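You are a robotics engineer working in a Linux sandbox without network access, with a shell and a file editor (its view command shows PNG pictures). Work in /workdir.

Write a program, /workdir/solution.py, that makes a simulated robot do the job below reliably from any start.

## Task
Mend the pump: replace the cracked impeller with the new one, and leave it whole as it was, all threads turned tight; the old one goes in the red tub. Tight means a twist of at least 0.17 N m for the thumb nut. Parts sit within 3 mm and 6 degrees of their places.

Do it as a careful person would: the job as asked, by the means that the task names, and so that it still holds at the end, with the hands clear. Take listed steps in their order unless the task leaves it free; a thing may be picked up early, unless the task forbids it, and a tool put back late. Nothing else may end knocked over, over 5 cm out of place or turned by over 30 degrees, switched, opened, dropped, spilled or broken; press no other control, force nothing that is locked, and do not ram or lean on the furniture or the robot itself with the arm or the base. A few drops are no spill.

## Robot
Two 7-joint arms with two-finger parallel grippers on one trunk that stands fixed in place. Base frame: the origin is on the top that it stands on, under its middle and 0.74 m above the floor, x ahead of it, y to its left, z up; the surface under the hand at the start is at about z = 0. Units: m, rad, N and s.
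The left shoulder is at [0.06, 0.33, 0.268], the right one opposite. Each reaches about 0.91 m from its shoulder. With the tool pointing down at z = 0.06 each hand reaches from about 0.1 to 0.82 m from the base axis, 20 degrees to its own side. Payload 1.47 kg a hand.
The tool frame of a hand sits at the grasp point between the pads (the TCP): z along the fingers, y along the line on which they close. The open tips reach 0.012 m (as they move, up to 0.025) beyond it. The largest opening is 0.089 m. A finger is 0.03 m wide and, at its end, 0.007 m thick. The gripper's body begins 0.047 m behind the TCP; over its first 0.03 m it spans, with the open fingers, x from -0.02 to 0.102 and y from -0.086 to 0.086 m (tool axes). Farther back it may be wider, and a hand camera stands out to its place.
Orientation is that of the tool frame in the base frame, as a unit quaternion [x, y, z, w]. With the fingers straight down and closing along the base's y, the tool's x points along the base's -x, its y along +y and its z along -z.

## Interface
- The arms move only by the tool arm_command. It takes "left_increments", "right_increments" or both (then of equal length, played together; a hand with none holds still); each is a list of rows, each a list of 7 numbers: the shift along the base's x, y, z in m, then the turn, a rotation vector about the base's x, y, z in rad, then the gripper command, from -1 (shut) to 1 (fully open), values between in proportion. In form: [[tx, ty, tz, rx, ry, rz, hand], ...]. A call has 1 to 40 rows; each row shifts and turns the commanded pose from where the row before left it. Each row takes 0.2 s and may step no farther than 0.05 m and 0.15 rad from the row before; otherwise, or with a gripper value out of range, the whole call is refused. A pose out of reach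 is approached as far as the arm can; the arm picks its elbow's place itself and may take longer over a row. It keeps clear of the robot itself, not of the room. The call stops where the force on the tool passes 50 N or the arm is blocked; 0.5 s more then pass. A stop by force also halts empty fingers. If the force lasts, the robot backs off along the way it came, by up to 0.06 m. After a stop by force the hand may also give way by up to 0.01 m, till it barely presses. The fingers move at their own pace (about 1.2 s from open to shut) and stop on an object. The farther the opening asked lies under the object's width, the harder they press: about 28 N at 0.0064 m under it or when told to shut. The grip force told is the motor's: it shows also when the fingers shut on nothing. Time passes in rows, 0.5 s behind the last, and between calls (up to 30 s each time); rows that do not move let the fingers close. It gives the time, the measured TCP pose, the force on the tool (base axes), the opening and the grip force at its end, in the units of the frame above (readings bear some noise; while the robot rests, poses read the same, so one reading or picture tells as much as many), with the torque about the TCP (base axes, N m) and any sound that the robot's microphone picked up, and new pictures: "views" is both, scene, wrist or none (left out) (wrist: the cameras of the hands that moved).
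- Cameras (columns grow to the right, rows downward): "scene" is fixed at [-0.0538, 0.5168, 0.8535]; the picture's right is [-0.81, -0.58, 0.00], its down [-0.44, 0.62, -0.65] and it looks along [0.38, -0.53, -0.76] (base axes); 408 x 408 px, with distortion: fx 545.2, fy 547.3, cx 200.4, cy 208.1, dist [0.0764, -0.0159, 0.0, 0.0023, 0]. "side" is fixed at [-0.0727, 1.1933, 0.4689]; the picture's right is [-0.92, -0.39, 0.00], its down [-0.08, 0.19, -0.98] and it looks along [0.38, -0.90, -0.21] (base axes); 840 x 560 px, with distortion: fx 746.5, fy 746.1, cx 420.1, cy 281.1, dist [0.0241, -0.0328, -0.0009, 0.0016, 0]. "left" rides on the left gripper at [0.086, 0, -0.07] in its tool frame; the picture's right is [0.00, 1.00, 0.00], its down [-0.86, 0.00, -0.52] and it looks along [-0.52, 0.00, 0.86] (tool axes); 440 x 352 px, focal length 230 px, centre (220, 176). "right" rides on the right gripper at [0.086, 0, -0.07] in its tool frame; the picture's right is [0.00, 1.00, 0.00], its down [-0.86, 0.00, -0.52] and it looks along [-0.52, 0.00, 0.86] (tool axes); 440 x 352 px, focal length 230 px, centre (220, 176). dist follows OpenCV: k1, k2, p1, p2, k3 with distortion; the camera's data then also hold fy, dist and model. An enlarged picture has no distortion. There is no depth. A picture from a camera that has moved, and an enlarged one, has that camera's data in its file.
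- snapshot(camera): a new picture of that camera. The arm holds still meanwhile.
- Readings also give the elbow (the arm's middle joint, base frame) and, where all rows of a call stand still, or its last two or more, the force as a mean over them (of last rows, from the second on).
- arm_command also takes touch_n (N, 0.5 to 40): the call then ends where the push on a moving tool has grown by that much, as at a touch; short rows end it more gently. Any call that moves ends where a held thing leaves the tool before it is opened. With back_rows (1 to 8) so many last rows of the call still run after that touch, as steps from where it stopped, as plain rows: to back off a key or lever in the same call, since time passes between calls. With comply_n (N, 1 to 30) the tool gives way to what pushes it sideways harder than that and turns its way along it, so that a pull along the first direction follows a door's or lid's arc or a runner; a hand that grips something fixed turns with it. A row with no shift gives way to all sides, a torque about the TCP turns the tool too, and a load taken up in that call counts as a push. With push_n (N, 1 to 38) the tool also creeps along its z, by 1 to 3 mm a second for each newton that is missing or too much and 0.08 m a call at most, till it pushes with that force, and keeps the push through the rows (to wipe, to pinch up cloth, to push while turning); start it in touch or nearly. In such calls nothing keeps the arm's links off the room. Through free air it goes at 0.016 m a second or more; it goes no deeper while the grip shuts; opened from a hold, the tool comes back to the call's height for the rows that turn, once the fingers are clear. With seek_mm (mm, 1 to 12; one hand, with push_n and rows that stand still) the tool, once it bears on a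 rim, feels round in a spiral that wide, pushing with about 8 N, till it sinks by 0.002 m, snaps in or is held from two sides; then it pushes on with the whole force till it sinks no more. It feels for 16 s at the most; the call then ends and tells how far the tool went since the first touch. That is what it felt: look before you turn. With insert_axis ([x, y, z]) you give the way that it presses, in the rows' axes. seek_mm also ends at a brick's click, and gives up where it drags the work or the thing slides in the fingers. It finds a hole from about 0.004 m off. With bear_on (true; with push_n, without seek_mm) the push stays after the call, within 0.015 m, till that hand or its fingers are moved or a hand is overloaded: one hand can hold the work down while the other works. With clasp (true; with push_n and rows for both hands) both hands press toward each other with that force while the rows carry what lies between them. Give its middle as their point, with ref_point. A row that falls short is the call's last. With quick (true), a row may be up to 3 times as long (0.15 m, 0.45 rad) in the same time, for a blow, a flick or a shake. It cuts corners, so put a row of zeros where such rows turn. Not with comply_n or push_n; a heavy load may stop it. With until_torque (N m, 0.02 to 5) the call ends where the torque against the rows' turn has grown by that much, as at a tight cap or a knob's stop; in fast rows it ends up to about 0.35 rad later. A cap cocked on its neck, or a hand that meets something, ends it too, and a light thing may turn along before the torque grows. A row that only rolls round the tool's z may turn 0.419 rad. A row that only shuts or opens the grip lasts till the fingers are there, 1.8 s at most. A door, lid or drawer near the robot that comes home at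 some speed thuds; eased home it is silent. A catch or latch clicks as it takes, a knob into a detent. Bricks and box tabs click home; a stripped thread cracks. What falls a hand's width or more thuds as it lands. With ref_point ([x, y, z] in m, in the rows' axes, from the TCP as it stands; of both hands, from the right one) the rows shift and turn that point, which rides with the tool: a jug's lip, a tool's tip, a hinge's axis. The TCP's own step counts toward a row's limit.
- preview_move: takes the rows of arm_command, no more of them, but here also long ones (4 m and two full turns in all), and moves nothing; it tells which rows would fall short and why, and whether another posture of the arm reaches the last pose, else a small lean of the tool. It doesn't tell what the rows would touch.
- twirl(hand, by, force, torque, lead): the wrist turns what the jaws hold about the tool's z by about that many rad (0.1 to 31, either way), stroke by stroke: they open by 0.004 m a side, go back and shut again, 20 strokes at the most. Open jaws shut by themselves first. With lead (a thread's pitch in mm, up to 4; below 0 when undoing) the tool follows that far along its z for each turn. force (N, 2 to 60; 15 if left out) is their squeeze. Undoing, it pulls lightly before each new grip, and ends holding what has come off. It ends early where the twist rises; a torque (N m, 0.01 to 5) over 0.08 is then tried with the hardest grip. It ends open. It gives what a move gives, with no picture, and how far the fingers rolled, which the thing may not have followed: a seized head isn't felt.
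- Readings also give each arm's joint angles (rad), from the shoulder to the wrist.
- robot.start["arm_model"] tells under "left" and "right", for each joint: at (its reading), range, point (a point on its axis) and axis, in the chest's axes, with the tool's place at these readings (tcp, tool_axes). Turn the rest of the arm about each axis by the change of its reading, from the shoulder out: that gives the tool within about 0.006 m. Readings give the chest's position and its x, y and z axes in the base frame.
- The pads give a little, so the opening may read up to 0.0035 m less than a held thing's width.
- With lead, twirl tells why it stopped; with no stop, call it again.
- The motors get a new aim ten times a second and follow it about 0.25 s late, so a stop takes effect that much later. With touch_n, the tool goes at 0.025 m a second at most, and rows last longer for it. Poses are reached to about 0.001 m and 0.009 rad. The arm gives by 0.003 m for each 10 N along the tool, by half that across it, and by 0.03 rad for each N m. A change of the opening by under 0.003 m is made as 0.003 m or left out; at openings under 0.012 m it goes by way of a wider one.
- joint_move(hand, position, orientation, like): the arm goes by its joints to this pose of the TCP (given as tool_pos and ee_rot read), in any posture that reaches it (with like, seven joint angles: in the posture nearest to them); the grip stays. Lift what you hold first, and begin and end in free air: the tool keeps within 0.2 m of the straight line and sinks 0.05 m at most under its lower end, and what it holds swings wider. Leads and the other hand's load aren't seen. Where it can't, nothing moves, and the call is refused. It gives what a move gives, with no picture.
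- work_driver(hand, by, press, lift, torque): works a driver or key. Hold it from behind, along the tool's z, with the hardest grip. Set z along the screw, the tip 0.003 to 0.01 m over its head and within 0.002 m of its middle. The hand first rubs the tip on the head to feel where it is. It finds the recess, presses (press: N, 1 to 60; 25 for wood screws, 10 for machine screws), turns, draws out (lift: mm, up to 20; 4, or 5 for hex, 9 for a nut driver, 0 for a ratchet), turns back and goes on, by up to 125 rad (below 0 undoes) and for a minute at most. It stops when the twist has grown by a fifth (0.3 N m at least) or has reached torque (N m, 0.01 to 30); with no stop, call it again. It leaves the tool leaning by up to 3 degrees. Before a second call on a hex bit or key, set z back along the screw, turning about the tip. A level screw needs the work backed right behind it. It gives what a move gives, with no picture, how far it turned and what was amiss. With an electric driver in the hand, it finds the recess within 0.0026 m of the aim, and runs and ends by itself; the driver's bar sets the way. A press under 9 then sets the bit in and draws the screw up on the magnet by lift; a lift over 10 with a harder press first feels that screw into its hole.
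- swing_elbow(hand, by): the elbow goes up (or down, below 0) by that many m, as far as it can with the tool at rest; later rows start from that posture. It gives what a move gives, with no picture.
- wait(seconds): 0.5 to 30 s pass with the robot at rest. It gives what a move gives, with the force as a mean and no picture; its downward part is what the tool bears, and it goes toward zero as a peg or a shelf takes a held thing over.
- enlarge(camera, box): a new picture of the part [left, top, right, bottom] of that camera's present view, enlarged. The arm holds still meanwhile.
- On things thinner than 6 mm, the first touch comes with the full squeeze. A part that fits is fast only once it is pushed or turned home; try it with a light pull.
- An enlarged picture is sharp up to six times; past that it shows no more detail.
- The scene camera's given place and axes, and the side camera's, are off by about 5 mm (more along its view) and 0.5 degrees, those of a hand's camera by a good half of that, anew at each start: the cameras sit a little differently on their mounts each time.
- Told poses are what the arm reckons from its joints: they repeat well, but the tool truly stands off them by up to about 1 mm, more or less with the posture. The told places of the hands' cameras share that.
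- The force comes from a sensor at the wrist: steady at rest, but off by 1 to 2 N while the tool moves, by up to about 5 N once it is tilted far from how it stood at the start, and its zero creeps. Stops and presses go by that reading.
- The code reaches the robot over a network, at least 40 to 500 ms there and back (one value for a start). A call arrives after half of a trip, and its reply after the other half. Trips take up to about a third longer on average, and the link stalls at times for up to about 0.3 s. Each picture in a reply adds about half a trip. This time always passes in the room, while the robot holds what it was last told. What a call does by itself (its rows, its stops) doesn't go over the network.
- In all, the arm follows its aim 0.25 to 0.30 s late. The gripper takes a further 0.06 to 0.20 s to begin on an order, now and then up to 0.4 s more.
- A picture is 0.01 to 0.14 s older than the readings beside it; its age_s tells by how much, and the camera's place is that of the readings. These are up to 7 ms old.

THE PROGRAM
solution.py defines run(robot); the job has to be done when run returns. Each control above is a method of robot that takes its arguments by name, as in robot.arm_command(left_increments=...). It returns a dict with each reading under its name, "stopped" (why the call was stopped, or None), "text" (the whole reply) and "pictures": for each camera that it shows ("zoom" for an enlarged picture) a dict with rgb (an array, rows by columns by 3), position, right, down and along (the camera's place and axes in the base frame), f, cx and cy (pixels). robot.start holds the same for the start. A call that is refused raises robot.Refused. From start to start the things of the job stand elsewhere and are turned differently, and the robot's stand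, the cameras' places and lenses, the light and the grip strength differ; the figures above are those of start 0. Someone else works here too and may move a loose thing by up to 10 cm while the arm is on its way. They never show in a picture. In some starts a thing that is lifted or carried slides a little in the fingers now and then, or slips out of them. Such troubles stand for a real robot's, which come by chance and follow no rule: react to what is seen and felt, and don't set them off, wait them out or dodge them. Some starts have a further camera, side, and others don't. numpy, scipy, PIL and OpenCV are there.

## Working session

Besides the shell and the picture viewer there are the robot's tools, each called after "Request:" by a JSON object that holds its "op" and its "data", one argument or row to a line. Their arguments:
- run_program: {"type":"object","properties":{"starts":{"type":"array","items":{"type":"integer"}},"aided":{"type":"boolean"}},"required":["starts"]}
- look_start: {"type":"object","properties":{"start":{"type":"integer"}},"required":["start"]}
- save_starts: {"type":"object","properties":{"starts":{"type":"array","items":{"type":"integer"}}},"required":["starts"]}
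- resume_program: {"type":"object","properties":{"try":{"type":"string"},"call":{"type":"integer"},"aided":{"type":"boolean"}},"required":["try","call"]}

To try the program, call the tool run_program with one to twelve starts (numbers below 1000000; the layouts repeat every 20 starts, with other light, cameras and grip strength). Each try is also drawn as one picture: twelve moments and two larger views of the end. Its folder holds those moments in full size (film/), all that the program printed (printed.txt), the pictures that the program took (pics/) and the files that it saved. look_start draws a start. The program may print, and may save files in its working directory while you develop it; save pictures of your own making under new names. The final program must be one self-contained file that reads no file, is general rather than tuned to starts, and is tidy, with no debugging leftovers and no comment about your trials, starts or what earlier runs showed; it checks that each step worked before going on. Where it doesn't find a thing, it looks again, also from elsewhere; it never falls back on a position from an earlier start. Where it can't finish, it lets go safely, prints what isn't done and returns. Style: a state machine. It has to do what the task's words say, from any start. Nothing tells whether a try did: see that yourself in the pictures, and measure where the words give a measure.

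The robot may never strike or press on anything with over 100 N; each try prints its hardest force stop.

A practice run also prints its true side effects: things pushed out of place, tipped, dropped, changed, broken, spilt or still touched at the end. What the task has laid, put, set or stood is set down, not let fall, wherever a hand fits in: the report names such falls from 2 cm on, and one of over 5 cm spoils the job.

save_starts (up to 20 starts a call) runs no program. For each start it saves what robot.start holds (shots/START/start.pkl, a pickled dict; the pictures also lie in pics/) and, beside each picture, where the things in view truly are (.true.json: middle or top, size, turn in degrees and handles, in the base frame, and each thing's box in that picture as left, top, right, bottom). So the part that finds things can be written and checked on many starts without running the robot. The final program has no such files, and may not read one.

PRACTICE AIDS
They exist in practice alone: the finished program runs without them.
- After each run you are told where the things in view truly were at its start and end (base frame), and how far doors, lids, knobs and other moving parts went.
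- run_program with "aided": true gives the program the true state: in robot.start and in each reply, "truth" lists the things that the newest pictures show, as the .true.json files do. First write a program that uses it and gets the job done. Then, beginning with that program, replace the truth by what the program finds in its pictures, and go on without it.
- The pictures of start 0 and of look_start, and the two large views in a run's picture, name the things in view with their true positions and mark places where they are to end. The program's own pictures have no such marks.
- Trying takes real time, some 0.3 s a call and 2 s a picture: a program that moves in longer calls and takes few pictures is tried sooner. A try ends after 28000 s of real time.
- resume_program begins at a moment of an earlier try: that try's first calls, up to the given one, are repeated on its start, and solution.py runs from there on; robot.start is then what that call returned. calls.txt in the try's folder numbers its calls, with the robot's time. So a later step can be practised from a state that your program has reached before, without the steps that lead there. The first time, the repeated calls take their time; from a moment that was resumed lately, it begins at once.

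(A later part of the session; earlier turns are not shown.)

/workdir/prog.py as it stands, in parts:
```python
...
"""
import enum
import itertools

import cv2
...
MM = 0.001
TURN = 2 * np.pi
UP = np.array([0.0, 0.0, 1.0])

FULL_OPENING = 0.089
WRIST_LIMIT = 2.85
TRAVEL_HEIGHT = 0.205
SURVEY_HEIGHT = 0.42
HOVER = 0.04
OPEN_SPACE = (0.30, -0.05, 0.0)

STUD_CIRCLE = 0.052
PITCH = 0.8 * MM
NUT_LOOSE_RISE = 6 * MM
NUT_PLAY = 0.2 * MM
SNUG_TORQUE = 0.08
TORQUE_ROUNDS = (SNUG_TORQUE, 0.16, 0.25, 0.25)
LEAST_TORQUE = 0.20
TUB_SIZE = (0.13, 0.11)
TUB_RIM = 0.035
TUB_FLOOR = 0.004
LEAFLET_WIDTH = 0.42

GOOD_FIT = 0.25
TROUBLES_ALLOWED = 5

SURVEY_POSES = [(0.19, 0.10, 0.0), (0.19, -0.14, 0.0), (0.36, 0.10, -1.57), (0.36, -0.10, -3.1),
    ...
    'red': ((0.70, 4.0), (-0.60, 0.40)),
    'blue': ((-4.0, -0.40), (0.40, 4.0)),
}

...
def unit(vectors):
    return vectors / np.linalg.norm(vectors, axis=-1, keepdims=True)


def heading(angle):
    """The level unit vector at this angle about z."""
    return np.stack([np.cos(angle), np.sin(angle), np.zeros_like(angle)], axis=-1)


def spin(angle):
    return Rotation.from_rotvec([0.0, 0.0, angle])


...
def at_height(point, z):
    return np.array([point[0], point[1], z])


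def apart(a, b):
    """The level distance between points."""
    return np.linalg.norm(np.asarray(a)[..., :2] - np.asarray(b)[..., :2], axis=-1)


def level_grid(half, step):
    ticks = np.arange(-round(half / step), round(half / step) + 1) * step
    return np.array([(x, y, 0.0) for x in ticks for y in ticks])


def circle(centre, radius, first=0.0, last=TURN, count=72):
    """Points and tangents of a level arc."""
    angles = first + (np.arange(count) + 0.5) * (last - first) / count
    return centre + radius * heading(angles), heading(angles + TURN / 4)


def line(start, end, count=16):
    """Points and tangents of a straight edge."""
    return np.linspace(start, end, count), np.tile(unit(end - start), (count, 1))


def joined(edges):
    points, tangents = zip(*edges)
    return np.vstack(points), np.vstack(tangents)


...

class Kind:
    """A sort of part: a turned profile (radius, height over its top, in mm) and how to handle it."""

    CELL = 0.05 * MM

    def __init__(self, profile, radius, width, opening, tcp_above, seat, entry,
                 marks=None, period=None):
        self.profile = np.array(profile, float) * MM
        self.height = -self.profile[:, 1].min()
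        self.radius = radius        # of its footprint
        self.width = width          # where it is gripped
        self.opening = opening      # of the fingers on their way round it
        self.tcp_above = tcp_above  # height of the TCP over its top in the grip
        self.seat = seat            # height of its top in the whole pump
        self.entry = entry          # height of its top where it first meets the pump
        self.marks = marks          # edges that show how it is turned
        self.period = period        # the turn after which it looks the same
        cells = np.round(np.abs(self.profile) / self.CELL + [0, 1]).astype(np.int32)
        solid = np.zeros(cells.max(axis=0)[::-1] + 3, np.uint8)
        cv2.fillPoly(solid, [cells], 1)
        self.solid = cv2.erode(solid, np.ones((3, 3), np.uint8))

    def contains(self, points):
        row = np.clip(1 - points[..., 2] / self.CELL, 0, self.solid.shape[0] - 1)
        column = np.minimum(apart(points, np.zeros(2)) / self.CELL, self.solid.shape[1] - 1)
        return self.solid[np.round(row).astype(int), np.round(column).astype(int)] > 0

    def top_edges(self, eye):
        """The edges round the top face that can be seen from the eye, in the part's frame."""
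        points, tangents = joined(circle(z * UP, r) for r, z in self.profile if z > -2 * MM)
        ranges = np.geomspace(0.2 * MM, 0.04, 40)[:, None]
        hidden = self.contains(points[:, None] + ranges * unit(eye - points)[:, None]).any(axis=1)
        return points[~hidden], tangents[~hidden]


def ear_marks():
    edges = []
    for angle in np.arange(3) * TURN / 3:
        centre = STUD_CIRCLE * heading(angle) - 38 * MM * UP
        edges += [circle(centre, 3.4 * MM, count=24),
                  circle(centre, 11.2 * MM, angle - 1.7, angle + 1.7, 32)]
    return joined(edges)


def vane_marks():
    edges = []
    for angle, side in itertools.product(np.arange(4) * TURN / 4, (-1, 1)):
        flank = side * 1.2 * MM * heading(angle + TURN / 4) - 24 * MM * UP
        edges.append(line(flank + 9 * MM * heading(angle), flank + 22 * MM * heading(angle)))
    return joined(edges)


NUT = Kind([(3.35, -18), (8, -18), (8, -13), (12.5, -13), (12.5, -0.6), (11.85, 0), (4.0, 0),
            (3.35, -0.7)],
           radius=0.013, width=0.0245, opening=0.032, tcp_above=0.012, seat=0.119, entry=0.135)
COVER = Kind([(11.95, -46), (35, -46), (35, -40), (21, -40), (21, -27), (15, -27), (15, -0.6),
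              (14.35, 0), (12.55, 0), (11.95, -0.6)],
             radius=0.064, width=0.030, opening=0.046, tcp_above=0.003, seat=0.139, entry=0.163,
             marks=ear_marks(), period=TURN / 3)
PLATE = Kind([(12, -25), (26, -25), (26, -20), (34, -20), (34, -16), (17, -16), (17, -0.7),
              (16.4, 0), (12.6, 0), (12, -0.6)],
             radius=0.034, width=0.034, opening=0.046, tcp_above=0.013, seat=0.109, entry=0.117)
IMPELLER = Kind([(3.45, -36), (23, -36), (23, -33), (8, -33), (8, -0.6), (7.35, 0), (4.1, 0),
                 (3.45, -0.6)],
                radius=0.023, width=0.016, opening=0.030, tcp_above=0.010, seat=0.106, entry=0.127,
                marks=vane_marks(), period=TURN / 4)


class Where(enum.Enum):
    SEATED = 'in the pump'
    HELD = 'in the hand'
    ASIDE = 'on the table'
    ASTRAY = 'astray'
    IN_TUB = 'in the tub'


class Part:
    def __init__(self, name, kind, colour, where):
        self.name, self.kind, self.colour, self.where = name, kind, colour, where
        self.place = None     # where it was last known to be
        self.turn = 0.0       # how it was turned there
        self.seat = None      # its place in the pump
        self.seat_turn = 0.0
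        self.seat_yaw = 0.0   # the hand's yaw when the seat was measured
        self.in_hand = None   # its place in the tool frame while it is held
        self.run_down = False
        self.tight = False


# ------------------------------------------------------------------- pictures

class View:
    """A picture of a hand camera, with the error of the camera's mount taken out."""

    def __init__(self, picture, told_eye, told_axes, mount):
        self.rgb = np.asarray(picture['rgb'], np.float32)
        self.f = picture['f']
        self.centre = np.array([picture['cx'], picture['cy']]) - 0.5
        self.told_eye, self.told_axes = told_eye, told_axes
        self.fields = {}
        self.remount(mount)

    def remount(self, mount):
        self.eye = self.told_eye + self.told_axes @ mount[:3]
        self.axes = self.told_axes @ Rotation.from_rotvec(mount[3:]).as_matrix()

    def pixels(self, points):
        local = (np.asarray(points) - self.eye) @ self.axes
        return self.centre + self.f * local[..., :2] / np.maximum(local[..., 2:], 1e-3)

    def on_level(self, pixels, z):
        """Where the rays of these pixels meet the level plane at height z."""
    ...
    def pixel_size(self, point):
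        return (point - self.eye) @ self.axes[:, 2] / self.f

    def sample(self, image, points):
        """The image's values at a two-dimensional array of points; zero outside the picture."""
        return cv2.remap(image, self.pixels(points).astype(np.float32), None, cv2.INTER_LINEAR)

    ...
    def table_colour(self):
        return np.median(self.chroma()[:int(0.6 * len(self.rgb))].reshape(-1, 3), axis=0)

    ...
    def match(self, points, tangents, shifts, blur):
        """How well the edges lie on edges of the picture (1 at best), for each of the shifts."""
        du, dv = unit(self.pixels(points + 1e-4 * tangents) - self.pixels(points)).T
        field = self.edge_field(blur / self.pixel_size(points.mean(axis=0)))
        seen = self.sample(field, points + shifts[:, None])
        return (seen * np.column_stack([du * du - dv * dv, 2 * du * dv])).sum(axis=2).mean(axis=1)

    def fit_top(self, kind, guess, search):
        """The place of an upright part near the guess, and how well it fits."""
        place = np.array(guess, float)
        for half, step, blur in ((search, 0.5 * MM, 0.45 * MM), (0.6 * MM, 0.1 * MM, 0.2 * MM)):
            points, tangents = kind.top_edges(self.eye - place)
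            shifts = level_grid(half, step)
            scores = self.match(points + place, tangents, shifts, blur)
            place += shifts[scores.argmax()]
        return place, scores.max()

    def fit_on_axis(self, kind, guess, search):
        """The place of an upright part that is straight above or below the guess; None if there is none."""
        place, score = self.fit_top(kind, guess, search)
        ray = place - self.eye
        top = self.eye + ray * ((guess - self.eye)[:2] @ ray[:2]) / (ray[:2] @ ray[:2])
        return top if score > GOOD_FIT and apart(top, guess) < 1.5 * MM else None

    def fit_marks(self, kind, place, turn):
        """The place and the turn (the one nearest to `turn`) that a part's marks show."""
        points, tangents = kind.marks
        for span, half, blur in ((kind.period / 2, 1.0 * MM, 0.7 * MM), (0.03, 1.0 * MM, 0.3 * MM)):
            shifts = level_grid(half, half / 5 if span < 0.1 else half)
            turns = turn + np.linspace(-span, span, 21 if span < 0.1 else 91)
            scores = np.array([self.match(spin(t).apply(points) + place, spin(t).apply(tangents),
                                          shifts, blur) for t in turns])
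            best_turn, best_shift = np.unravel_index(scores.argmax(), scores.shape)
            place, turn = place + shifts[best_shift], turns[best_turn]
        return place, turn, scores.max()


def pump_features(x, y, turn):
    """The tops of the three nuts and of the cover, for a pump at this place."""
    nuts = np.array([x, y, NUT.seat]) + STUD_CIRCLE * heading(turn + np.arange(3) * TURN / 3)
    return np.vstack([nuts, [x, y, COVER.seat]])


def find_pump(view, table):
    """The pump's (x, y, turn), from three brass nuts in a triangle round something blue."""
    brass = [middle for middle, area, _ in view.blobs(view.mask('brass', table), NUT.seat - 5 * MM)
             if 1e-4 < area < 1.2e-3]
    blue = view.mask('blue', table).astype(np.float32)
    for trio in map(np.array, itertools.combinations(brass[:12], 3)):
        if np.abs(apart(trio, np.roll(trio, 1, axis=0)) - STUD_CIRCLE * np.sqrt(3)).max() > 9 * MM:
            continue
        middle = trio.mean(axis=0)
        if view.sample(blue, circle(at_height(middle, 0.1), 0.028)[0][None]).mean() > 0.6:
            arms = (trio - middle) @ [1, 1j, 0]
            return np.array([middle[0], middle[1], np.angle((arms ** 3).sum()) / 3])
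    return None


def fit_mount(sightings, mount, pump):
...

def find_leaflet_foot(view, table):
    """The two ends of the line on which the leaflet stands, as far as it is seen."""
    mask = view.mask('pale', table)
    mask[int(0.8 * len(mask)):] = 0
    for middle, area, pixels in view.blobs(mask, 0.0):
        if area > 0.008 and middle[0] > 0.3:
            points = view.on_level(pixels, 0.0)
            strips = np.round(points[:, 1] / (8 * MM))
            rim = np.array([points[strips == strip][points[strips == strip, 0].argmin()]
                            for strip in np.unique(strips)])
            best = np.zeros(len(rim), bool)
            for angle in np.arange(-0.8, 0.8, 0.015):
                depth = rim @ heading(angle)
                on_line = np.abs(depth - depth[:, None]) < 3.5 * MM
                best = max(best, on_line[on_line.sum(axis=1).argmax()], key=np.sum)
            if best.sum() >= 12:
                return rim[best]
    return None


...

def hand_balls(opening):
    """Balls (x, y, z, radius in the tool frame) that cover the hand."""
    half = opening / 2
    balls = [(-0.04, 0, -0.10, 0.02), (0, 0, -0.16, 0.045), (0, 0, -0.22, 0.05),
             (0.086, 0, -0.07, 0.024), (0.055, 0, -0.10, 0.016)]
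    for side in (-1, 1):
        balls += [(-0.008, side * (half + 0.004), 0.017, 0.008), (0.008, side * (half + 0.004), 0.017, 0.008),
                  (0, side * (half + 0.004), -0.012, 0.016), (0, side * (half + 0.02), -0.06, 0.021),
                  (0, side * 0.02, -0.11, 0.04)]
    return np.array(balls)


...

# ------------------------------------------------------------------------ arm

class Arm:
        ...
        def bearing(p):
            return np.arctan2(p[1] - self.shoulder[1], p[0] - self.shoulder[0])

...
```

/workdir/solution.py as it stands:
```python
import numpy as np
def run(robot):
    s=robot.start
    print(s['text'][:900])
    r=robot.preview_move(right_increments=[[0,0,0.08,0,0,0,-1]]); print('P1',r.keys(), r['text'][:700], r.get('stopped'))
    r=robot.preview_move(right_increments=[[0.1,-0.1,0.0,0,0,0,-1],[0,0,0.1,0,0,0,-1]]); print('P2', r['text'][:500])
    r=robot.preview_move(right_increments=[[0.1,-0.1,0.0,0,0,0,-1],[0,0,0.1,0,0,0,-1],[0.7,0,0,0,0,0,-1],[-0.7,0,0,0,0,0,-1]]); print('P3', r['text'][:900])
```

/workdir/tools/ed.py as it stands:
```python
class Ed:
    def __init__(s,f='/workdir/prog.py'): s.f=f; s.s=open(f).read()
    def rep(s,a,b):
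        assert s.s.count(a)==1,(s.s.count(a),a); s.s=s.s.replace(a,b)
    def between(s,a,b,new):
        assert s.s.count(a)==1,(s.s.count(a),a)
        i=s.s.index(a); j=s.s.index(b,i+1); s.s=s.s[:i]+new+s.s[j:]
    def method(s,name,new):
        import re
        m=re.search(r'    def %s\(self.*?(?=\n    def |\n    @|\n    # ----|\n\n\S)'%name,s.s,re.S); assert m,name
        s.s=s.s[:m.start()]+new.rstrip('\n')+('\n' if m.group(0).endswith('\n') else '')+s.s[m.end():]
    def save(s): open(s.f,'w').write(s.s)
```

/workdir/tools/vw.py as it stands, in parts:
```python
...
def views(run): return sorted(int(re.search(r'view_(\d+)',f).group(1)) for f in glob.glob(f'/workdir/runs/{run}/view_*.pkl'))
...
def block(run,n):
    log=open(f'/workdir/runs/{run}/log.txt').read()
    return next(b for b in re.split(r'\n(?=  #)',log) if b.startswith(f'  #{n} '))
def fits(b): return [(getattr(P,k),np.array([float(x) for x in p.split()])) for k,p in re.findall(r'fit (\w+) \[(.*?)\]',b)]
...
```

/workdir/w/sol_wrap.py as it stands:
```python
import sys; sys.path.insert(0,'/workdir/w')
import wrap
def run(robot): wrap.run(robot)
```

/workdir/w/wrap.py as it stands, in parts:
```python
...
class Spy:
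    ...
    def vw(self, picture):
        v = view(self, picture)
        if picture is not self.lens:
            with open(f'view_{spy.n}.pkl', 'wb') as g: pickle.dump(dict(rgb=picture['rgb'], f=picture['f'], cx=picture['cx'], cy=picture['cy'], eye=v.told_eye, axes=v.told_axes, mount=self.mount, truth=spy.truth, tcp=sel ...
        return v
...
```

```bash
cd /workdir && cp w/sol_wrap.py solution.py && cat > /tmp/e1.py <<'E'
import sys; sys.path.insert(0,'tools')
from ed import Ed
e=Ed()
e.rep("import enum\nimport itertools\n","import collections\nimport enum\nimport itertools\n")
e.between("FULL_OPENING = 0.089","STUD_CIRCLE",'''FULL_OPENING = 0.089
WRIST_LIMIT = 2.85
LEANS = np.radians(np.arange(-55, 81, 5))

SURVEY_HEIGHT = 0.42
FREE_HEIGHT = 0.205      # of the TCP, with the hand clear of the pump
CARRY_HEIGHT = 0.05      # of the lowest point of the hand and its load
CLEARANCE = 0.015
HOVER = 0.04
OPEN_SPACE = (0.30, -0.05, 0.0)

BASE_SIZE = (0.138, 0.168)
''')
e.rep("GOOD_FIT = 0.25\nTROUBLES_ALLOWED = 5","GOOD_FIT = 0.25\nSURE_FIT = 0.5\nTROUBLES_ALLOWED = 25")
e.rep("""    'blue': ((-4.0, -0.40), (0.40, 4.0)),
""","""    'blue': ((-4.0, -0.50), (0.40, 4.0)),
    'bluish': ((-4.0, -0.20), (0.35, 4.0)),
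""")
e.between("def level_grid","def circle",'''def bearing(start, end):
    return np.arctan2(end[1] - start[1], end[0] - start[0])


def grid(half, step, axes=2):
    """Shifts on a square or a cubic grid."""
    ticks = np.arange(-round(half / step), round(half / step) + 1) * step
    return np.stack(np.meshgrid(ticks, ticks, ticks if axes == 3 else 0.0), axis=-1).reshape(-1, 3)


''')
e.rep("shifts = level_grid(half, step)","shifts = grid(half, step)")
e.rep("shifts = level_grid(half, half / 5","shifts = grid(half, half / 5")
e.between("class Kind:","def ear_marks",'''class Kind:
    """A sort of part: a turned profile (radius, height over its top, in mm) and how to handle it."""

    CELL = 0.05 * MM

    def __init__(self, profile, width, opening, tcp_above, seat, entry, rests,
                 marks=None, period=None):
        self.profile = np.array(profile, float) * MM
        self.width = width          # where it is gripped
        self.opening = opening      # of the fingers on their way round it
        self.tcp_above = tcp_above  # height of the TCP over its top in the grip
        self.seat = seat            # height of its top in the whole pump
        self.entry = entry          # height of its top where it first meets the pump
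        self.rests = np.radians(rests)  # tilts at which it rests, and how far off it may be let go
        self.marks = marks          # edges that show how it is turned
        self.period = period        # the turn after which it looks the same

        self.height = -self.profile[:, 1].min()
        self.size = self.profile[:, 0].max()
        self.middle = -self.height / 2 * UP
        self.walls = [(r, low, high) for (r, low), (same, high) in itertools.pairwise(self.profile)
                      if r == same and low < high]
        self.cloud = np.vstack([circle(z * UP, r, count=36)[0] for r, low, high in self.walls
                                for z in np.linspace(low, high, 3)])
        if marks:
            self.cloud = np.vstack([self.cloud, marks[0][::2], marks[0][::2] * [1, 1, 0] + 2 * self.middle])
        self.radius = apart(self.cloud, self.middle).max()
        cells = np.round(np.abs(self.profile) / self.CELL + [0, 1]).astype(np.int32)
        solid = np.zeros(cells.max(axis=0)[::-1] + 3, np.uint8)
        cv2.fillPoly(solid, [cells], 1)
        self.solid = cv2.erode(solid, np.ones((3, 3), np.uint8))

    def contains(self, points):
        row = np.clip(1 - points[..., 2] / self.CELL, 0, self.solid.shape[0] - 1)
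        column = np.minimum(apart(points, np.zeros(2)) / self.CELL, self.solid.shape[1] - 1)
        return self.solid[np.round(row).astype(int), np.round(column).astype(int)] > 0

    def seen_from(self, eye, edges):
        """Those of the edges that the part does not hide from the eye, all in the part's frame."""
        points, tangents = joined(edges)
        ranges = np.geomspace(0.2 * MM, 0.04, 40)[:, None]
        hidden = self.contains(points[:, None] + ranges * unit(eye - points)[:, None]).any(axis=1)
        return points[~hidden], tangents[~hidden]

    def top_edges(self, eye):
        return self.seen_from(eye, (circle(z * UP, r) for r, z in self.profile if z > -2 * MM))

    def all_edges(self, eye):
        """The rims and the outline, as evenly spaced points."""
        spacing = self.size / 6
        edges = [circle(z * UP, r, count=int(TURN * r / spacing)) for r, z in self.profile if z < 0]
        for (r, low, high), side in itertools.product(self.walls, (-1, 1)):
            foot = r * heading(bearing(self.middle, eye) + side * np.arccos(min(r / apart(eye, UP), 1)))
            edges.append(line(foot + low * UP, foot + high * UP, 1 + int((high - low) / spacing)))
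        return self.seen_from(eye, edges)


''')
e.between("NUT = Kind(","class Where",'''NUT = Kind([(3.35, -18), (8, -18), (8, -13), (12.5, -13), (12.5, -0.6), (11.85, 0), (4.0, 0),
            (3.35, -0.7)],
           width=0.0245, opening=0.032, tcp_above=0.012, seat=0.119, entry=0.135,
           rests=[(0, 20), (90, 25), (180, 15)])
COVER = Kind([(11.95, -46), (35, -46), (35, -40), (21, -40), (21, -27), (15, -27), (15, -0.6),
              (14.35, 0), (12.55, 0), (11.95, -0.6)],
             width=0.030, opening=0.046, tcp_above=0.003, seat=0.139, entry=0.163,
             rests=[(0, 62), (120, 25), (180, 10)], marks=ear_marks(), period=TURN / 3)
PLATE = Kind([(12, -25), (26, -25), (26, -20), (34, -20), (34, -16), (17, -16), (17, -0.7),
              (16.4, 0), (12.6, 0), (12, -0.6)],
             width=0.034, opening=0.046, tcp_above=0.013, seat=0.109, entry=0.117,
             rests=[(0, 72), (180, 50)])
IMPELLER = Kind([(3.45, -36), (23, -36), (23, -33), (8, -33), (8, -0.6), (7.35, 0), (4.1, 0),
                 (3.45, -0.6)],
                width=0.016, opening=0.030, tcp_above=0.010, seat=0.106, entry=0.127,
                rests=[(0, 50), (114, 25), (180, 10)], marks=vane_marks(), period=TURN / 4)


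''')
e.between("        self.place = None     # where it was last","# ------------------------------------------------------------------- pictures",'''        self.place = None     # where it was last known to be
        self.turn = 0.0       # how it was turned there, if upright
        self.lie = None       # its rotation there, if not
        self.seat = None      # its place in the pump
        self.seat_turn = 0.0
        self.seat_yaw = 0.0   # the hand's yaw when the seat was measured
        self.run_down = False
        self.tight = False

    def blocks(self):
        """The part as it stands, for keeping clear of it."""
        kind, top = self.kind, self.place[2]
        steps = [(r, high) for r, _, high in kind.walls]
        if kind is COVER and self.where is not Where.SEATED:
            steps.append((kind.radius, 8 * MM - kind.height))
        return [block(self.place, top + high, r, bottom=top - kind.height) for r, high in steps]


class Hold:
    """A part in the hand: its place and rotation in the tool frame."""

    def __init__(self, part, place, rotation, width, lean=None):
        self.part, self.place, self.rotation, self.width = part, place, rotation, width
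        self.makeshift = lean is not None  # only good for setting it down again
        self.lean = lean or 0.0            # of the hand, for setting it down

    @property
    def cloud(self):
        return self.place + self.rotation.apply(self.part.kind.cloud)


''')
e.rep("apart(top, guess) < 1.5 * MM else None","apart(top, guess) < 2.5 * MM else None")
e.rep("""    blue = view.mask('blue', table).astype(np.float32)
""","""    blue = view.mask('bluish', table).astype(np.float32)
    base = grid(0.45, 0.05) * [*BASE_SIZE, 0]
""")
e.rep("""            arms = (trio - middle) @ [1, 1j, 0]
            return np.array([middle[0], middle[1], np.angle((arms ** 3).sum()) / 3])
""","""            arms = (trio - middle) @ [1, 1j, 0]
            turns = (np.angle((arms ** 3).sum()) + np.array([0, TURN, -TURN])) / 3
            bases = np.array([at_height(middle, 8 * MM) + spin(turn).apply(base) for turn in turns])
            return np.r_[middle[:2], turns[view.sample(blue, bases).sum(axis=1).argmax()]]
""")
e.rep("def find_leaflet_foot(",'''def find_middle(views, masks, guess, size):
    """The point near the guess that lies deepest in the masks of all the views."""
    points = (guess + grid(0.06, 4 * MM, axes=3)).reshape(31, -1, 3)
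    votes = -np.linalg.norm(points - guess, axis=-1)
    for view, mask in zip(views, masks):
        votes += view.sample(cv2.GaussianBlur(mask.astype(np.float32), (0, 0),
                                              0.7 * size / view.pixel_size(guess)), points)
    return points.reshape(-1, 3)[votes.argmax()]


def fit_lie(views, kind, middle):
    """The place and the rotation of a part that lies anyhow round this middle, and how well it fits."""
    def trial(axis, middle, shifts, blur):
        rotation = Rotation.align_vectors([axis], [UP])[0]
        place = middle - rotation.apply(kind.middle)
        gain, count = 0.0, 0
        for view in views:
            points, tangents = kind.all_edges(rotation.inv().apply(view.eye - place))
            gain += len(points) * view.match(place + rotation.apply(points), rotation.apply(tangents),
                                             shifts, blur)
            count += len(points)
        return gain.max() - 0.15 * count, unit(axis), middle + shifts[gain.argmax()], gain.max() / count

    def best(trials, count):
        return sorted(trials, key=lambda found: -found[0])[:count]

    heights = np.linspace(-0.999, 0.999, 240)
    axes = np.sqrt(1 - heights[:, None] ** 2) * heading(2.4 * np.arange(240)) + heights[:, None] * UP
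    step = kind.size / 8
    found = [trial(axis, middle, grid(3 * step, step, axes=3), 0.8 * step) for axis in axes]
    for count, tilt in ((10, 0.12), (6, 0.08), (3, 0.04), (2, 0.02)):
        step *= 0.7
        sways = grid(tilt, tilt)
        found = [best((trial(axis + Rotation.align_vectors([axis], [UP])[0].apply(sway), middle,
                             grid(2 * step, step, axes=3), max(0.8 * step, 0.6 * MM)) for sway in sways), 1)[0]
                 for _, axis, middle, _ in best(found, count)]
    _, axis, middle, score = best(found, 1)[0]
    rotation = Rotation.align_vectors([axis], [UP])[0]
    place = middle - rotation.apply(kind.middle)
    if kind.marks:
        points, tangents = kind.marks
        rotation = max((rotation * spin(turn) for turn in np.linspace(0, kind.period, 60)),
                       key=lambda turned: sum(view.match(place + turned.apply(points), turned.apply(tangents),
                                                         np.zeros((1, 3)), 1.5 * MM)[0] for view in views))
    return place, rotation, score


def find_leaflet_foot(''')
e.between("def hand_balls(","# ------------------------------------------------------------------------ arm",'''def block(centre, top, radius=0.0, size=(0.0, 0.0), turn=0.0, bottom=-1.0):
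    """An upright obstacle: a rectangle of this size, with a rim of this radius round it."""
    return centre[0], centre[1], turn, size[0] / 2, size[1] / 2, radius, bottom, top


TABLE = block((0.0, 0.0), 0.0, radius=5.0)


def beyond(a, b):
    """The signed distance from a corner, given those from its two faces."""
    return np.hypot(np.maximum(a, 0), np.maximum(b, 0)) + np.minimum(np.maximum(a, b), 0)


def level_gaps(points, blocks):
    """The level distance from each point to each block."""
    x, y, turn, half_x, half_y, radius, _, _ = np.transpose(blocks)
    local = (points[..., :1] - x + 1j * (points[..., 1:2] - y)) * np.exp(-1j * turn)
    return beyond(np.abs(local.real) - half_x, np.abs(local.imag) - half_y) - radius


def gaps(points, blocks):
    """The distance from each point to the nearest block."""
    bottom, top = np.transpose(blocks)[6:]
    z = points[..., 2:]
    return beyond(level_gaps(points, blocks), np.maximum(z - top, bottom - z)).min(axis=-1)


def attitude(yaw, lean=0.0):
    """The tool pointing down, leant about its closing line (camera up) and turned about the vertical."""
    return spin(yaw) * Rotation.from_rotvec([0.0, np.pi + lean, 0.0])


def tip_length(opening):
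    """How far the finger tips reach beyond the TCP."""
    return np.interp(opening, [0.04, 0.06, 0.075, FULL_OPENING], [0.0253, 0.022, 0.0178, 0.012])


def hand_balls(opening):
    """Balls (x, y, z, radius in the tool frame) that cover the hand."""
    half, tip = opening / 2, tip_length(opening)
    finger = [(x * MM, half + 3.5 * MM, tip - 3.5 * MM, 4.5 * MM) for x in (-11.5, -4, 4, 11.5)]
    finger += [(x, half + 0.004, tip - back, 0.0075) for x in (-0.008, 0.008) for back in (0.013, 0.025)]
    finger += [(0, half + 0.004, tip - 0.04, 0.016), (0, half + 0.012, -0.035, 0.017),
               (0, half + 0.02, -0.06, 0.021), (0, 0.02, -0.11, 0.04)]
    body = [(-0.04, 0, -0.10, 0.02), (0, 0, -0.16, 0.045), (0, 0, -0.22, 0.05), (0, 0, -0.29, 0.06),
            (0.086, 0, -0.07, 0.024), (0.055, 0, -0.10, 0.016)]
    return np.vstack([finger, np.multiply(finger, [1, -1, 1, 1]), body])


def hand_gap(blocks, tcp, yaw, opening, lean=0.0):
    """The least distance between the hand and the blocks, for each place of the TCP."""
    balls = hand_balls(opening)
    return (gaps(tcp[..., None, :] + attitude(yaw, lean).apply(balls[:, :3]), blocks) - balls[:, 3]).min(axis=-1)


def clear_height(blocks, balls, pose):
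    """The least height of the TCP at which these balls of the tool pass over the blocks."""
    centres = at_height(pose, 0.0) + attitude(*pose[3:]).apply(balls[:, :3])
    near = level_gaps(centres, blocks) < balls[:, 3:] + CLEARANCE
    under = np.where(near, np.array(blocks)[:, 7] + CLEARANCE, 0.0).max(axis=1)
    return (np.maximum(under, CARRY_HEIGHT) + balls[:, 3] - centres[:, 2]).max()


def over_blocks(blocks, balls, way, lowest):
    """The poses of a way, each at a height that clears the blocks: up early, down late."""
    steps = []
    for leg, (a, b) in enumerate(itertools.pairwise(way)):
        count = int(np.ceil(max(apart(a, b) / 0.02, np.abs(b - a)[3:].max() / 0.2) - 1e-6))
        steps += [(leg, *pair) for pair in itertools.pairwise(np.linspace(a, b, count + 1))]
    needs = np.ceil([max(clear_height(blocks, balls, a), clear_height(blocks, balls, b), lowest) / (5 * MM)
                     - 1e-6 for _, a, b in steps]) * 5 * MM
    heights = np.minimum(np.maximum.accumulate(needs), np.maximum.accumulate(needs[::-1])[::-1])
    poses = []
    for (_, z), run in itertools.groupby(zip(steps, heights), lambda step: (step[0][0], step[1])):
        run = [step for step, _ in run]
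        poses += [np.r_[pose[:2], z, pose[3:]] for pose in (run[0][1], run[-1][2])]
    return poses + [way[-1]]


Grip = collections.namedtuple('Grip', 'cost tcp yaw lean width opening set_lean')


def best_set_lean(kind, axis, cloud, width):
    """For a part with this axis and these points in the tool frame: the lean at which to let go of it
    so that it comes to rest as upright as can be, and the cost of that."""
    ups = np.column_stack([np.sin(LEANS), 0 * LEANS, -np.cos(LEANS)])
    balls = hand_balls(width)
    drops = np.maximum((cloud @ ups.T).min(axis=0) - (balls[:, :3] @ ups.T - balls[:, 3:]).min(axis=0), 0)
    rest, latitude = kind.rests.T[:, :, None]
    misses = np.abs(np.arccos(np.clip(ups @ axis, -1, 1)) - rest) / latitude
    costs = np.where(misses < 1, rest + 0.4 * misses ** 2, 6.0).min(axis=0)
    costs += 0.3 * (drops / 0.008) ** 2 + 0.05 * np.abs(LEANS)
    return LEANS[costs.argmin()], costs.min()


def plan_grips(kind, place, lie, blocks):
    """Grips on a part that lies anyhow among the blocks, the best for standing it up first."""
    axis, cloud = lie.apply(UP), place + lie.apply(kind.cloud)
    across = [(z, 2 * r) for r, low, high in kind.walls
              for z in np.linspace(low, high, 3 + int((high - low) / 0.016))[1:-1]]
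    pads = np.array(list(itertools.product((-9, -6, -3, 0, 3, 6, 9), [0], (3.5, 5, 7, 11, 16)))) * MM
    grips = []
    for yaw, lean in itertools.product(bearing(0 * UP, axis) + np.arange(16) * TURN / 16, LEANS[1::2]):
        tool = attitude(yaw, lean)
        slant = abs(tool.inv().apply(axis)[1])
        for z, width in across if slant < 0.15 else [(kind.middle[2], kind.height)] if slant > 0.97 else []:
            opening = min(width + 0.016, FULL_OPENING)
            tcps = place + z * axis - tool.apply(pads * [1, 0, -1] + tip_length(width) * UP)
            room = np.minimum(hand_gap(blocks + [TABLE], tcps, yaw, width, lean),
                              hand_gap(blocks + [TABLE], tcps, yaw, opening, lean))
            options = []
            for pad, tcp, gap in zip(pads[room > 0.5 * MM], tcps[room > 0.5 * MM], room[room > 0.5 * MM]):
                local = tool.inv().apply(cloud - tcp)
                x, y, depth = np.abs(local[:, 0]), np.abs(local[:, 1]), local[:, 2]
                at_finger = (x < 0.016) & (y > width / 2 + 1.5 * MM) & (depth < tip_length(width) + 1 * MM)
                if not at_finger.any() and depth.min() > -0.042:
                    set_lean, cost = best_set_lean(kind, tool.inv().apply(axis), local, width)
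                    cost += (0.9 * MM / pad[2] + 0.15 * (pad[0] / 0.009) ** 2 - 40 * min(gap, 0.004)
                             + 0.15 * abs(lean) + 4 * apart(z * UP - kind.middle, UP) + 0.5 * slant)
                    options.append(Grip(cost, tcp, yaw, lean, width, opening, set_lean))
            for grip in sorted(options, key=lambda grip: grip.cost)[:1]:
                back = grip.tcp - tool.apply(HOVER * UP)
                approach = np.vstack([np.linspace(grip.tcp, back, 5), np.linspace(back, back + 0.12 * UP, 9)])
                if hand_gap(blocks, approach, yaw, opening, lean).min() > 0.5 * MM:
                    grips.append(grip)
    return sorted(grips, key=lambda grip: grip.cost)


class Bench:
    """What stands on the table, as upright blocks, and where the table is bare."""

    CELL = 0.005

    def __init__(self, shoulders):
        self.robot_blocks = [block((0, 0), 0.1, 0.055), block((0.05, 0), 0.103, 0.036),
                             block((-0.01, 0), 1.0, 0.03)] + [block(foot, 0.5, 0.072) for foot in shoulders]
        self.pump = None
        self.tub = None
        self.leaflet_foot = np.zeros((0, 3))
        self.spoilt_spots = []
        x, y = np.meshgrid(np.arange(0.0, 0.7, self.CELL), np.arange(-0.6, 0.6, self.CELL), indexing='ij')
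        self.cells = np.dstack([x, y, np.zeros_like(x)])
        self.bare = np.zeros(x.shape, bool)

    def note_table(self, view, table):
        self.bare |= view.sample(view.mask('table', table), self.cells) > 0
        foot = find_leaflet_foot(view, table)
        if foot is not None:
            self.leaflet_foot = np.vstack([self.leaflet_foot, foot])

    def tall_blocks(self):
        """The robot itself, and the leaflet that leans back from its foot."""
        if not len(self.leaflet_foot):
            return list(self.robot_blocks)
        slope, offset = np.polyfit(self.leaflet_foot[:, 1], self.leaflet_foot[:, 0], 1)
        turn, origin = -np.arctan(slope), np.array([offset, 0.0, 0.0])
        seen = (self.leaflet_foot - origin) @ heading(turn + TURN / 4)
        width = np.ptp(seen) + 2 * max(LEAFLET_WIDTH - np.ptp(seen), 0.01)
        return self.robot_blocks + [
            block(origin + spin(turn).apply([0.45 * z + 0.01, (seen.min() + seen.max()) / 2, 0]),
                  z + 0.015, 0.016, (0, width), turn) for z in np.arange(0.0, 0.27, 0.028)]

    def pump_blocks(self):
        """The pump without its loose parts: base, motor, casing, outlet, shaft, lugs and studs."""
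        if self.pump is None:
            return []
        middle, turn = at_height(self.pump, 0.0), self.pump[2]
        coil, outlet = middle + spin(turn).apply([(-0.042, 0, 0), (0.015, -0.052, 0)])
        blocks = [block(middle, 0.008, 0.0, BASE_SIZE, turn), block(middle, 0.046, 0.028, (0, 0.028), turn),
                  block(coil, 0.052, 0.021, (0, 0.024), turn), block(middle, 0.093, 0.037),
                  block(outlet, 0.09, 0.011, (0, 0.015), turn, bottom=0.065)]
        for stud in pump_features(*self.pump)[:3]:
            blocks += [block(stud, 0.101, 0.012, bottom=0.075), block(stud, 0.116, 0.004, bottom=0.075)]
        return blocks

    def tub_blocks(self):
        if self.tub is None:
            return []
        (middle, turn), (length, width) = self.tub, TUB_SIZE
        walls = [((side * length / 2, 0, 0), (0, width)) for side in (-1, 1)]
        walls += [((0, side * width / 2, 0), (length, 0)) for side in (-1, 1)]
        return [block(middle, TUB_FLOOR, 0.0, TUB_SIZE, turn)] + [
            block(middle + spin(turn).apply(centre), TUB_RIM, 0.006, size, turn) for centre, size in walls]

    def in_tub(self, point, margin):
        return level_gaps(point, self.tub_blocks())[0] < -margin

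    def room(self, blocks):
        """For each cell, how far the table is bare and free around it."""
        bare = cv2.morphologyEx(self.bare.astype(np.uint8), cv2.MORPH_CLOSE, np.ones((2, 2), np.uint8))
        return np.minimum(cv2.distanceTransform(np.pad(bare, 1), cv2.DIST_L2, 5)[1:-1, 1:-1] * self.CELL,
                          level_gaps(self.cells, blocks).min(axis=-1))


''')
e.save()
E
python3 /tmp/e1.py && python3 - <<'E'
import sys,time; sys.path[:0]=['/workdir','/workdir/tools']
import prog as P, numpy as np, vw, glob, os, scipy
print(scipy.__version__, sys.version[:8])
# branch of the pump's turn on survey pictures
out=[]
for r in sorted(glob.glob('runs/03[3-6]*')):
    r=os.path.basename(r); ns=vw.views(r)
    if not ns or ns[0]>20: continue
    v0=vw.view(r,ns[0]); t=v0.table_colour()
    for n in ns[:2]:
        p=P.find_pump(vw.view(r,n),t); out.append(None if p is None else round(p[2],2))
print(out)
from scipy.spatial.transform import Rotation as R
for name,k,tilt,zc in (('nut',P.NUT,90,None),('nut',P.NUT,180,None),('plate',P.PLATE,180,None),('plate',P.PLATE,137,None),('imp',P.IMPELLER,114,None),('imp',P.IMPELLER,180,None),('cover',P.COVER,120,None),('cover',P.COVER,180,None),('nut',P.NUT,0,None)):
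    lie=R.from_rotvec([0,np.radians(tilt),0])*P.spin(np.pi if name=='cover' else 0); place=np.array([.3,0,0.]); place[2]=-lie.apply(k.cloud)[:,2].min()
    t=time.time(); g=P.plan_grips(k,place,lie,[P.block((0,0),.1,.05)])
    print(name,tilt,len(g),f'{time.time()-t:.1f}s',[(round(x.cost,2),round(np.degrees(x.yaw)),round(np.degrees(x.lean)),round(np.degrees(x.set_lean)),round(x.width*1e3)) for x in g[:4]])
E
```

```text
1.16.1 3.13.15 
[np.float64(0.01), np.float64(0.01), np.float64(0.02), np.float64(0.01), np.float64(0.01), np.float64(0.01), np.float64(0.0), np.float64(0.01), np.float64(0.0), np.float64(0.01), np.float64(-0.01), None, np.float64(-0.0), np.float64(0.01), np.float64(-0.0), np.float64(-0.0), np.float64(0.0), None, np.float64(-0.0), np.float64(-0.01), np.float64(0.01), np.float64(0.01), np.float64(0.01), np.float64(0.0), np.float64(0.01), np.float64(0.0), np.float64(0.01), np.float64(-0.0)]
nut 90 47 0.1s [(np.float64(0.23), 180, -10, 70, 25), (np.float64(0.27), 180, -20, 65, 25), (np.float64(0.34), 180, -30, 55, 25), (np.float64(0.36), 0, 70, -15, 25)]
nut 180 80 0.3s [(np.float64(2.09), 0, 0, 70, 25), (np.float64(2.09), 22, 0, 70, 25), (np.float64(2.09), 45, 0, 70, 25), (np.float64(2.09), 68, 0, 70, 25)]
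plate 180 191 1.0s [(np.float64(0.51), 315, -40, 75, 68), (np.float64(0.51), 135, -40, 75, 68), (np.float64(0.51), 225, -40, 75, 68), (np.float64(0.51), 45, -40, 75, 68)]
plate 137 23 0.2s [(np.float64(0.16), 180, -30, 70, 68), (np.float64(0.16), 180, -40, 65, 68), (np.float64(0.18), 180, -20, 70, 68), (np.float64(0.2), 0, 70, -40, 68)]
imp 114 40 0.2s [(np.float64(0.22), 180, -20, 65, 46), (np.float64(0.23), 180, -10, 70, 46), (np.float64(0.23), 180, -10, 80, 16), (np.float64(0.24), 180, 0, 80, 16)]
imp 180 222 1.6s [(np.float64(1.94), 0, 0, 65, 46), (np.float64(1.94), 22, 0, 65, 46), (np.float64(1.94), 45, 0, 65, 46), (np.float64(1.94), 68, 0, 65, 46)]
cover 120 30 0.2s [(np.float64(0.17), 180, -40, 75, 30), (np.float64(0.21), 0, 40, -55, 30), (np.float64(0.22), 0, 70, -35, 70), (np.float64(0.24), 0, 50, -55, 30)]
cover 180 57 0.9s [(np.float64(0.48), 180, -50, 75, 70), (np.float64(0.51), 0, -50, 80, 70), (np.float64(0.51), 0, -40, 80, 70), (np.float64(0.54), 180, -40, 80, 70)]
nut 0 191 0.5s [(np.float64(0.0), 0, 0, 0, 25), (np.float64(0.0), 22, 0, 0, 25), (np.float64(0.0), 45, 0, 0, 25), (np.float64(0.0), 68, 0, 0, 25)]
```

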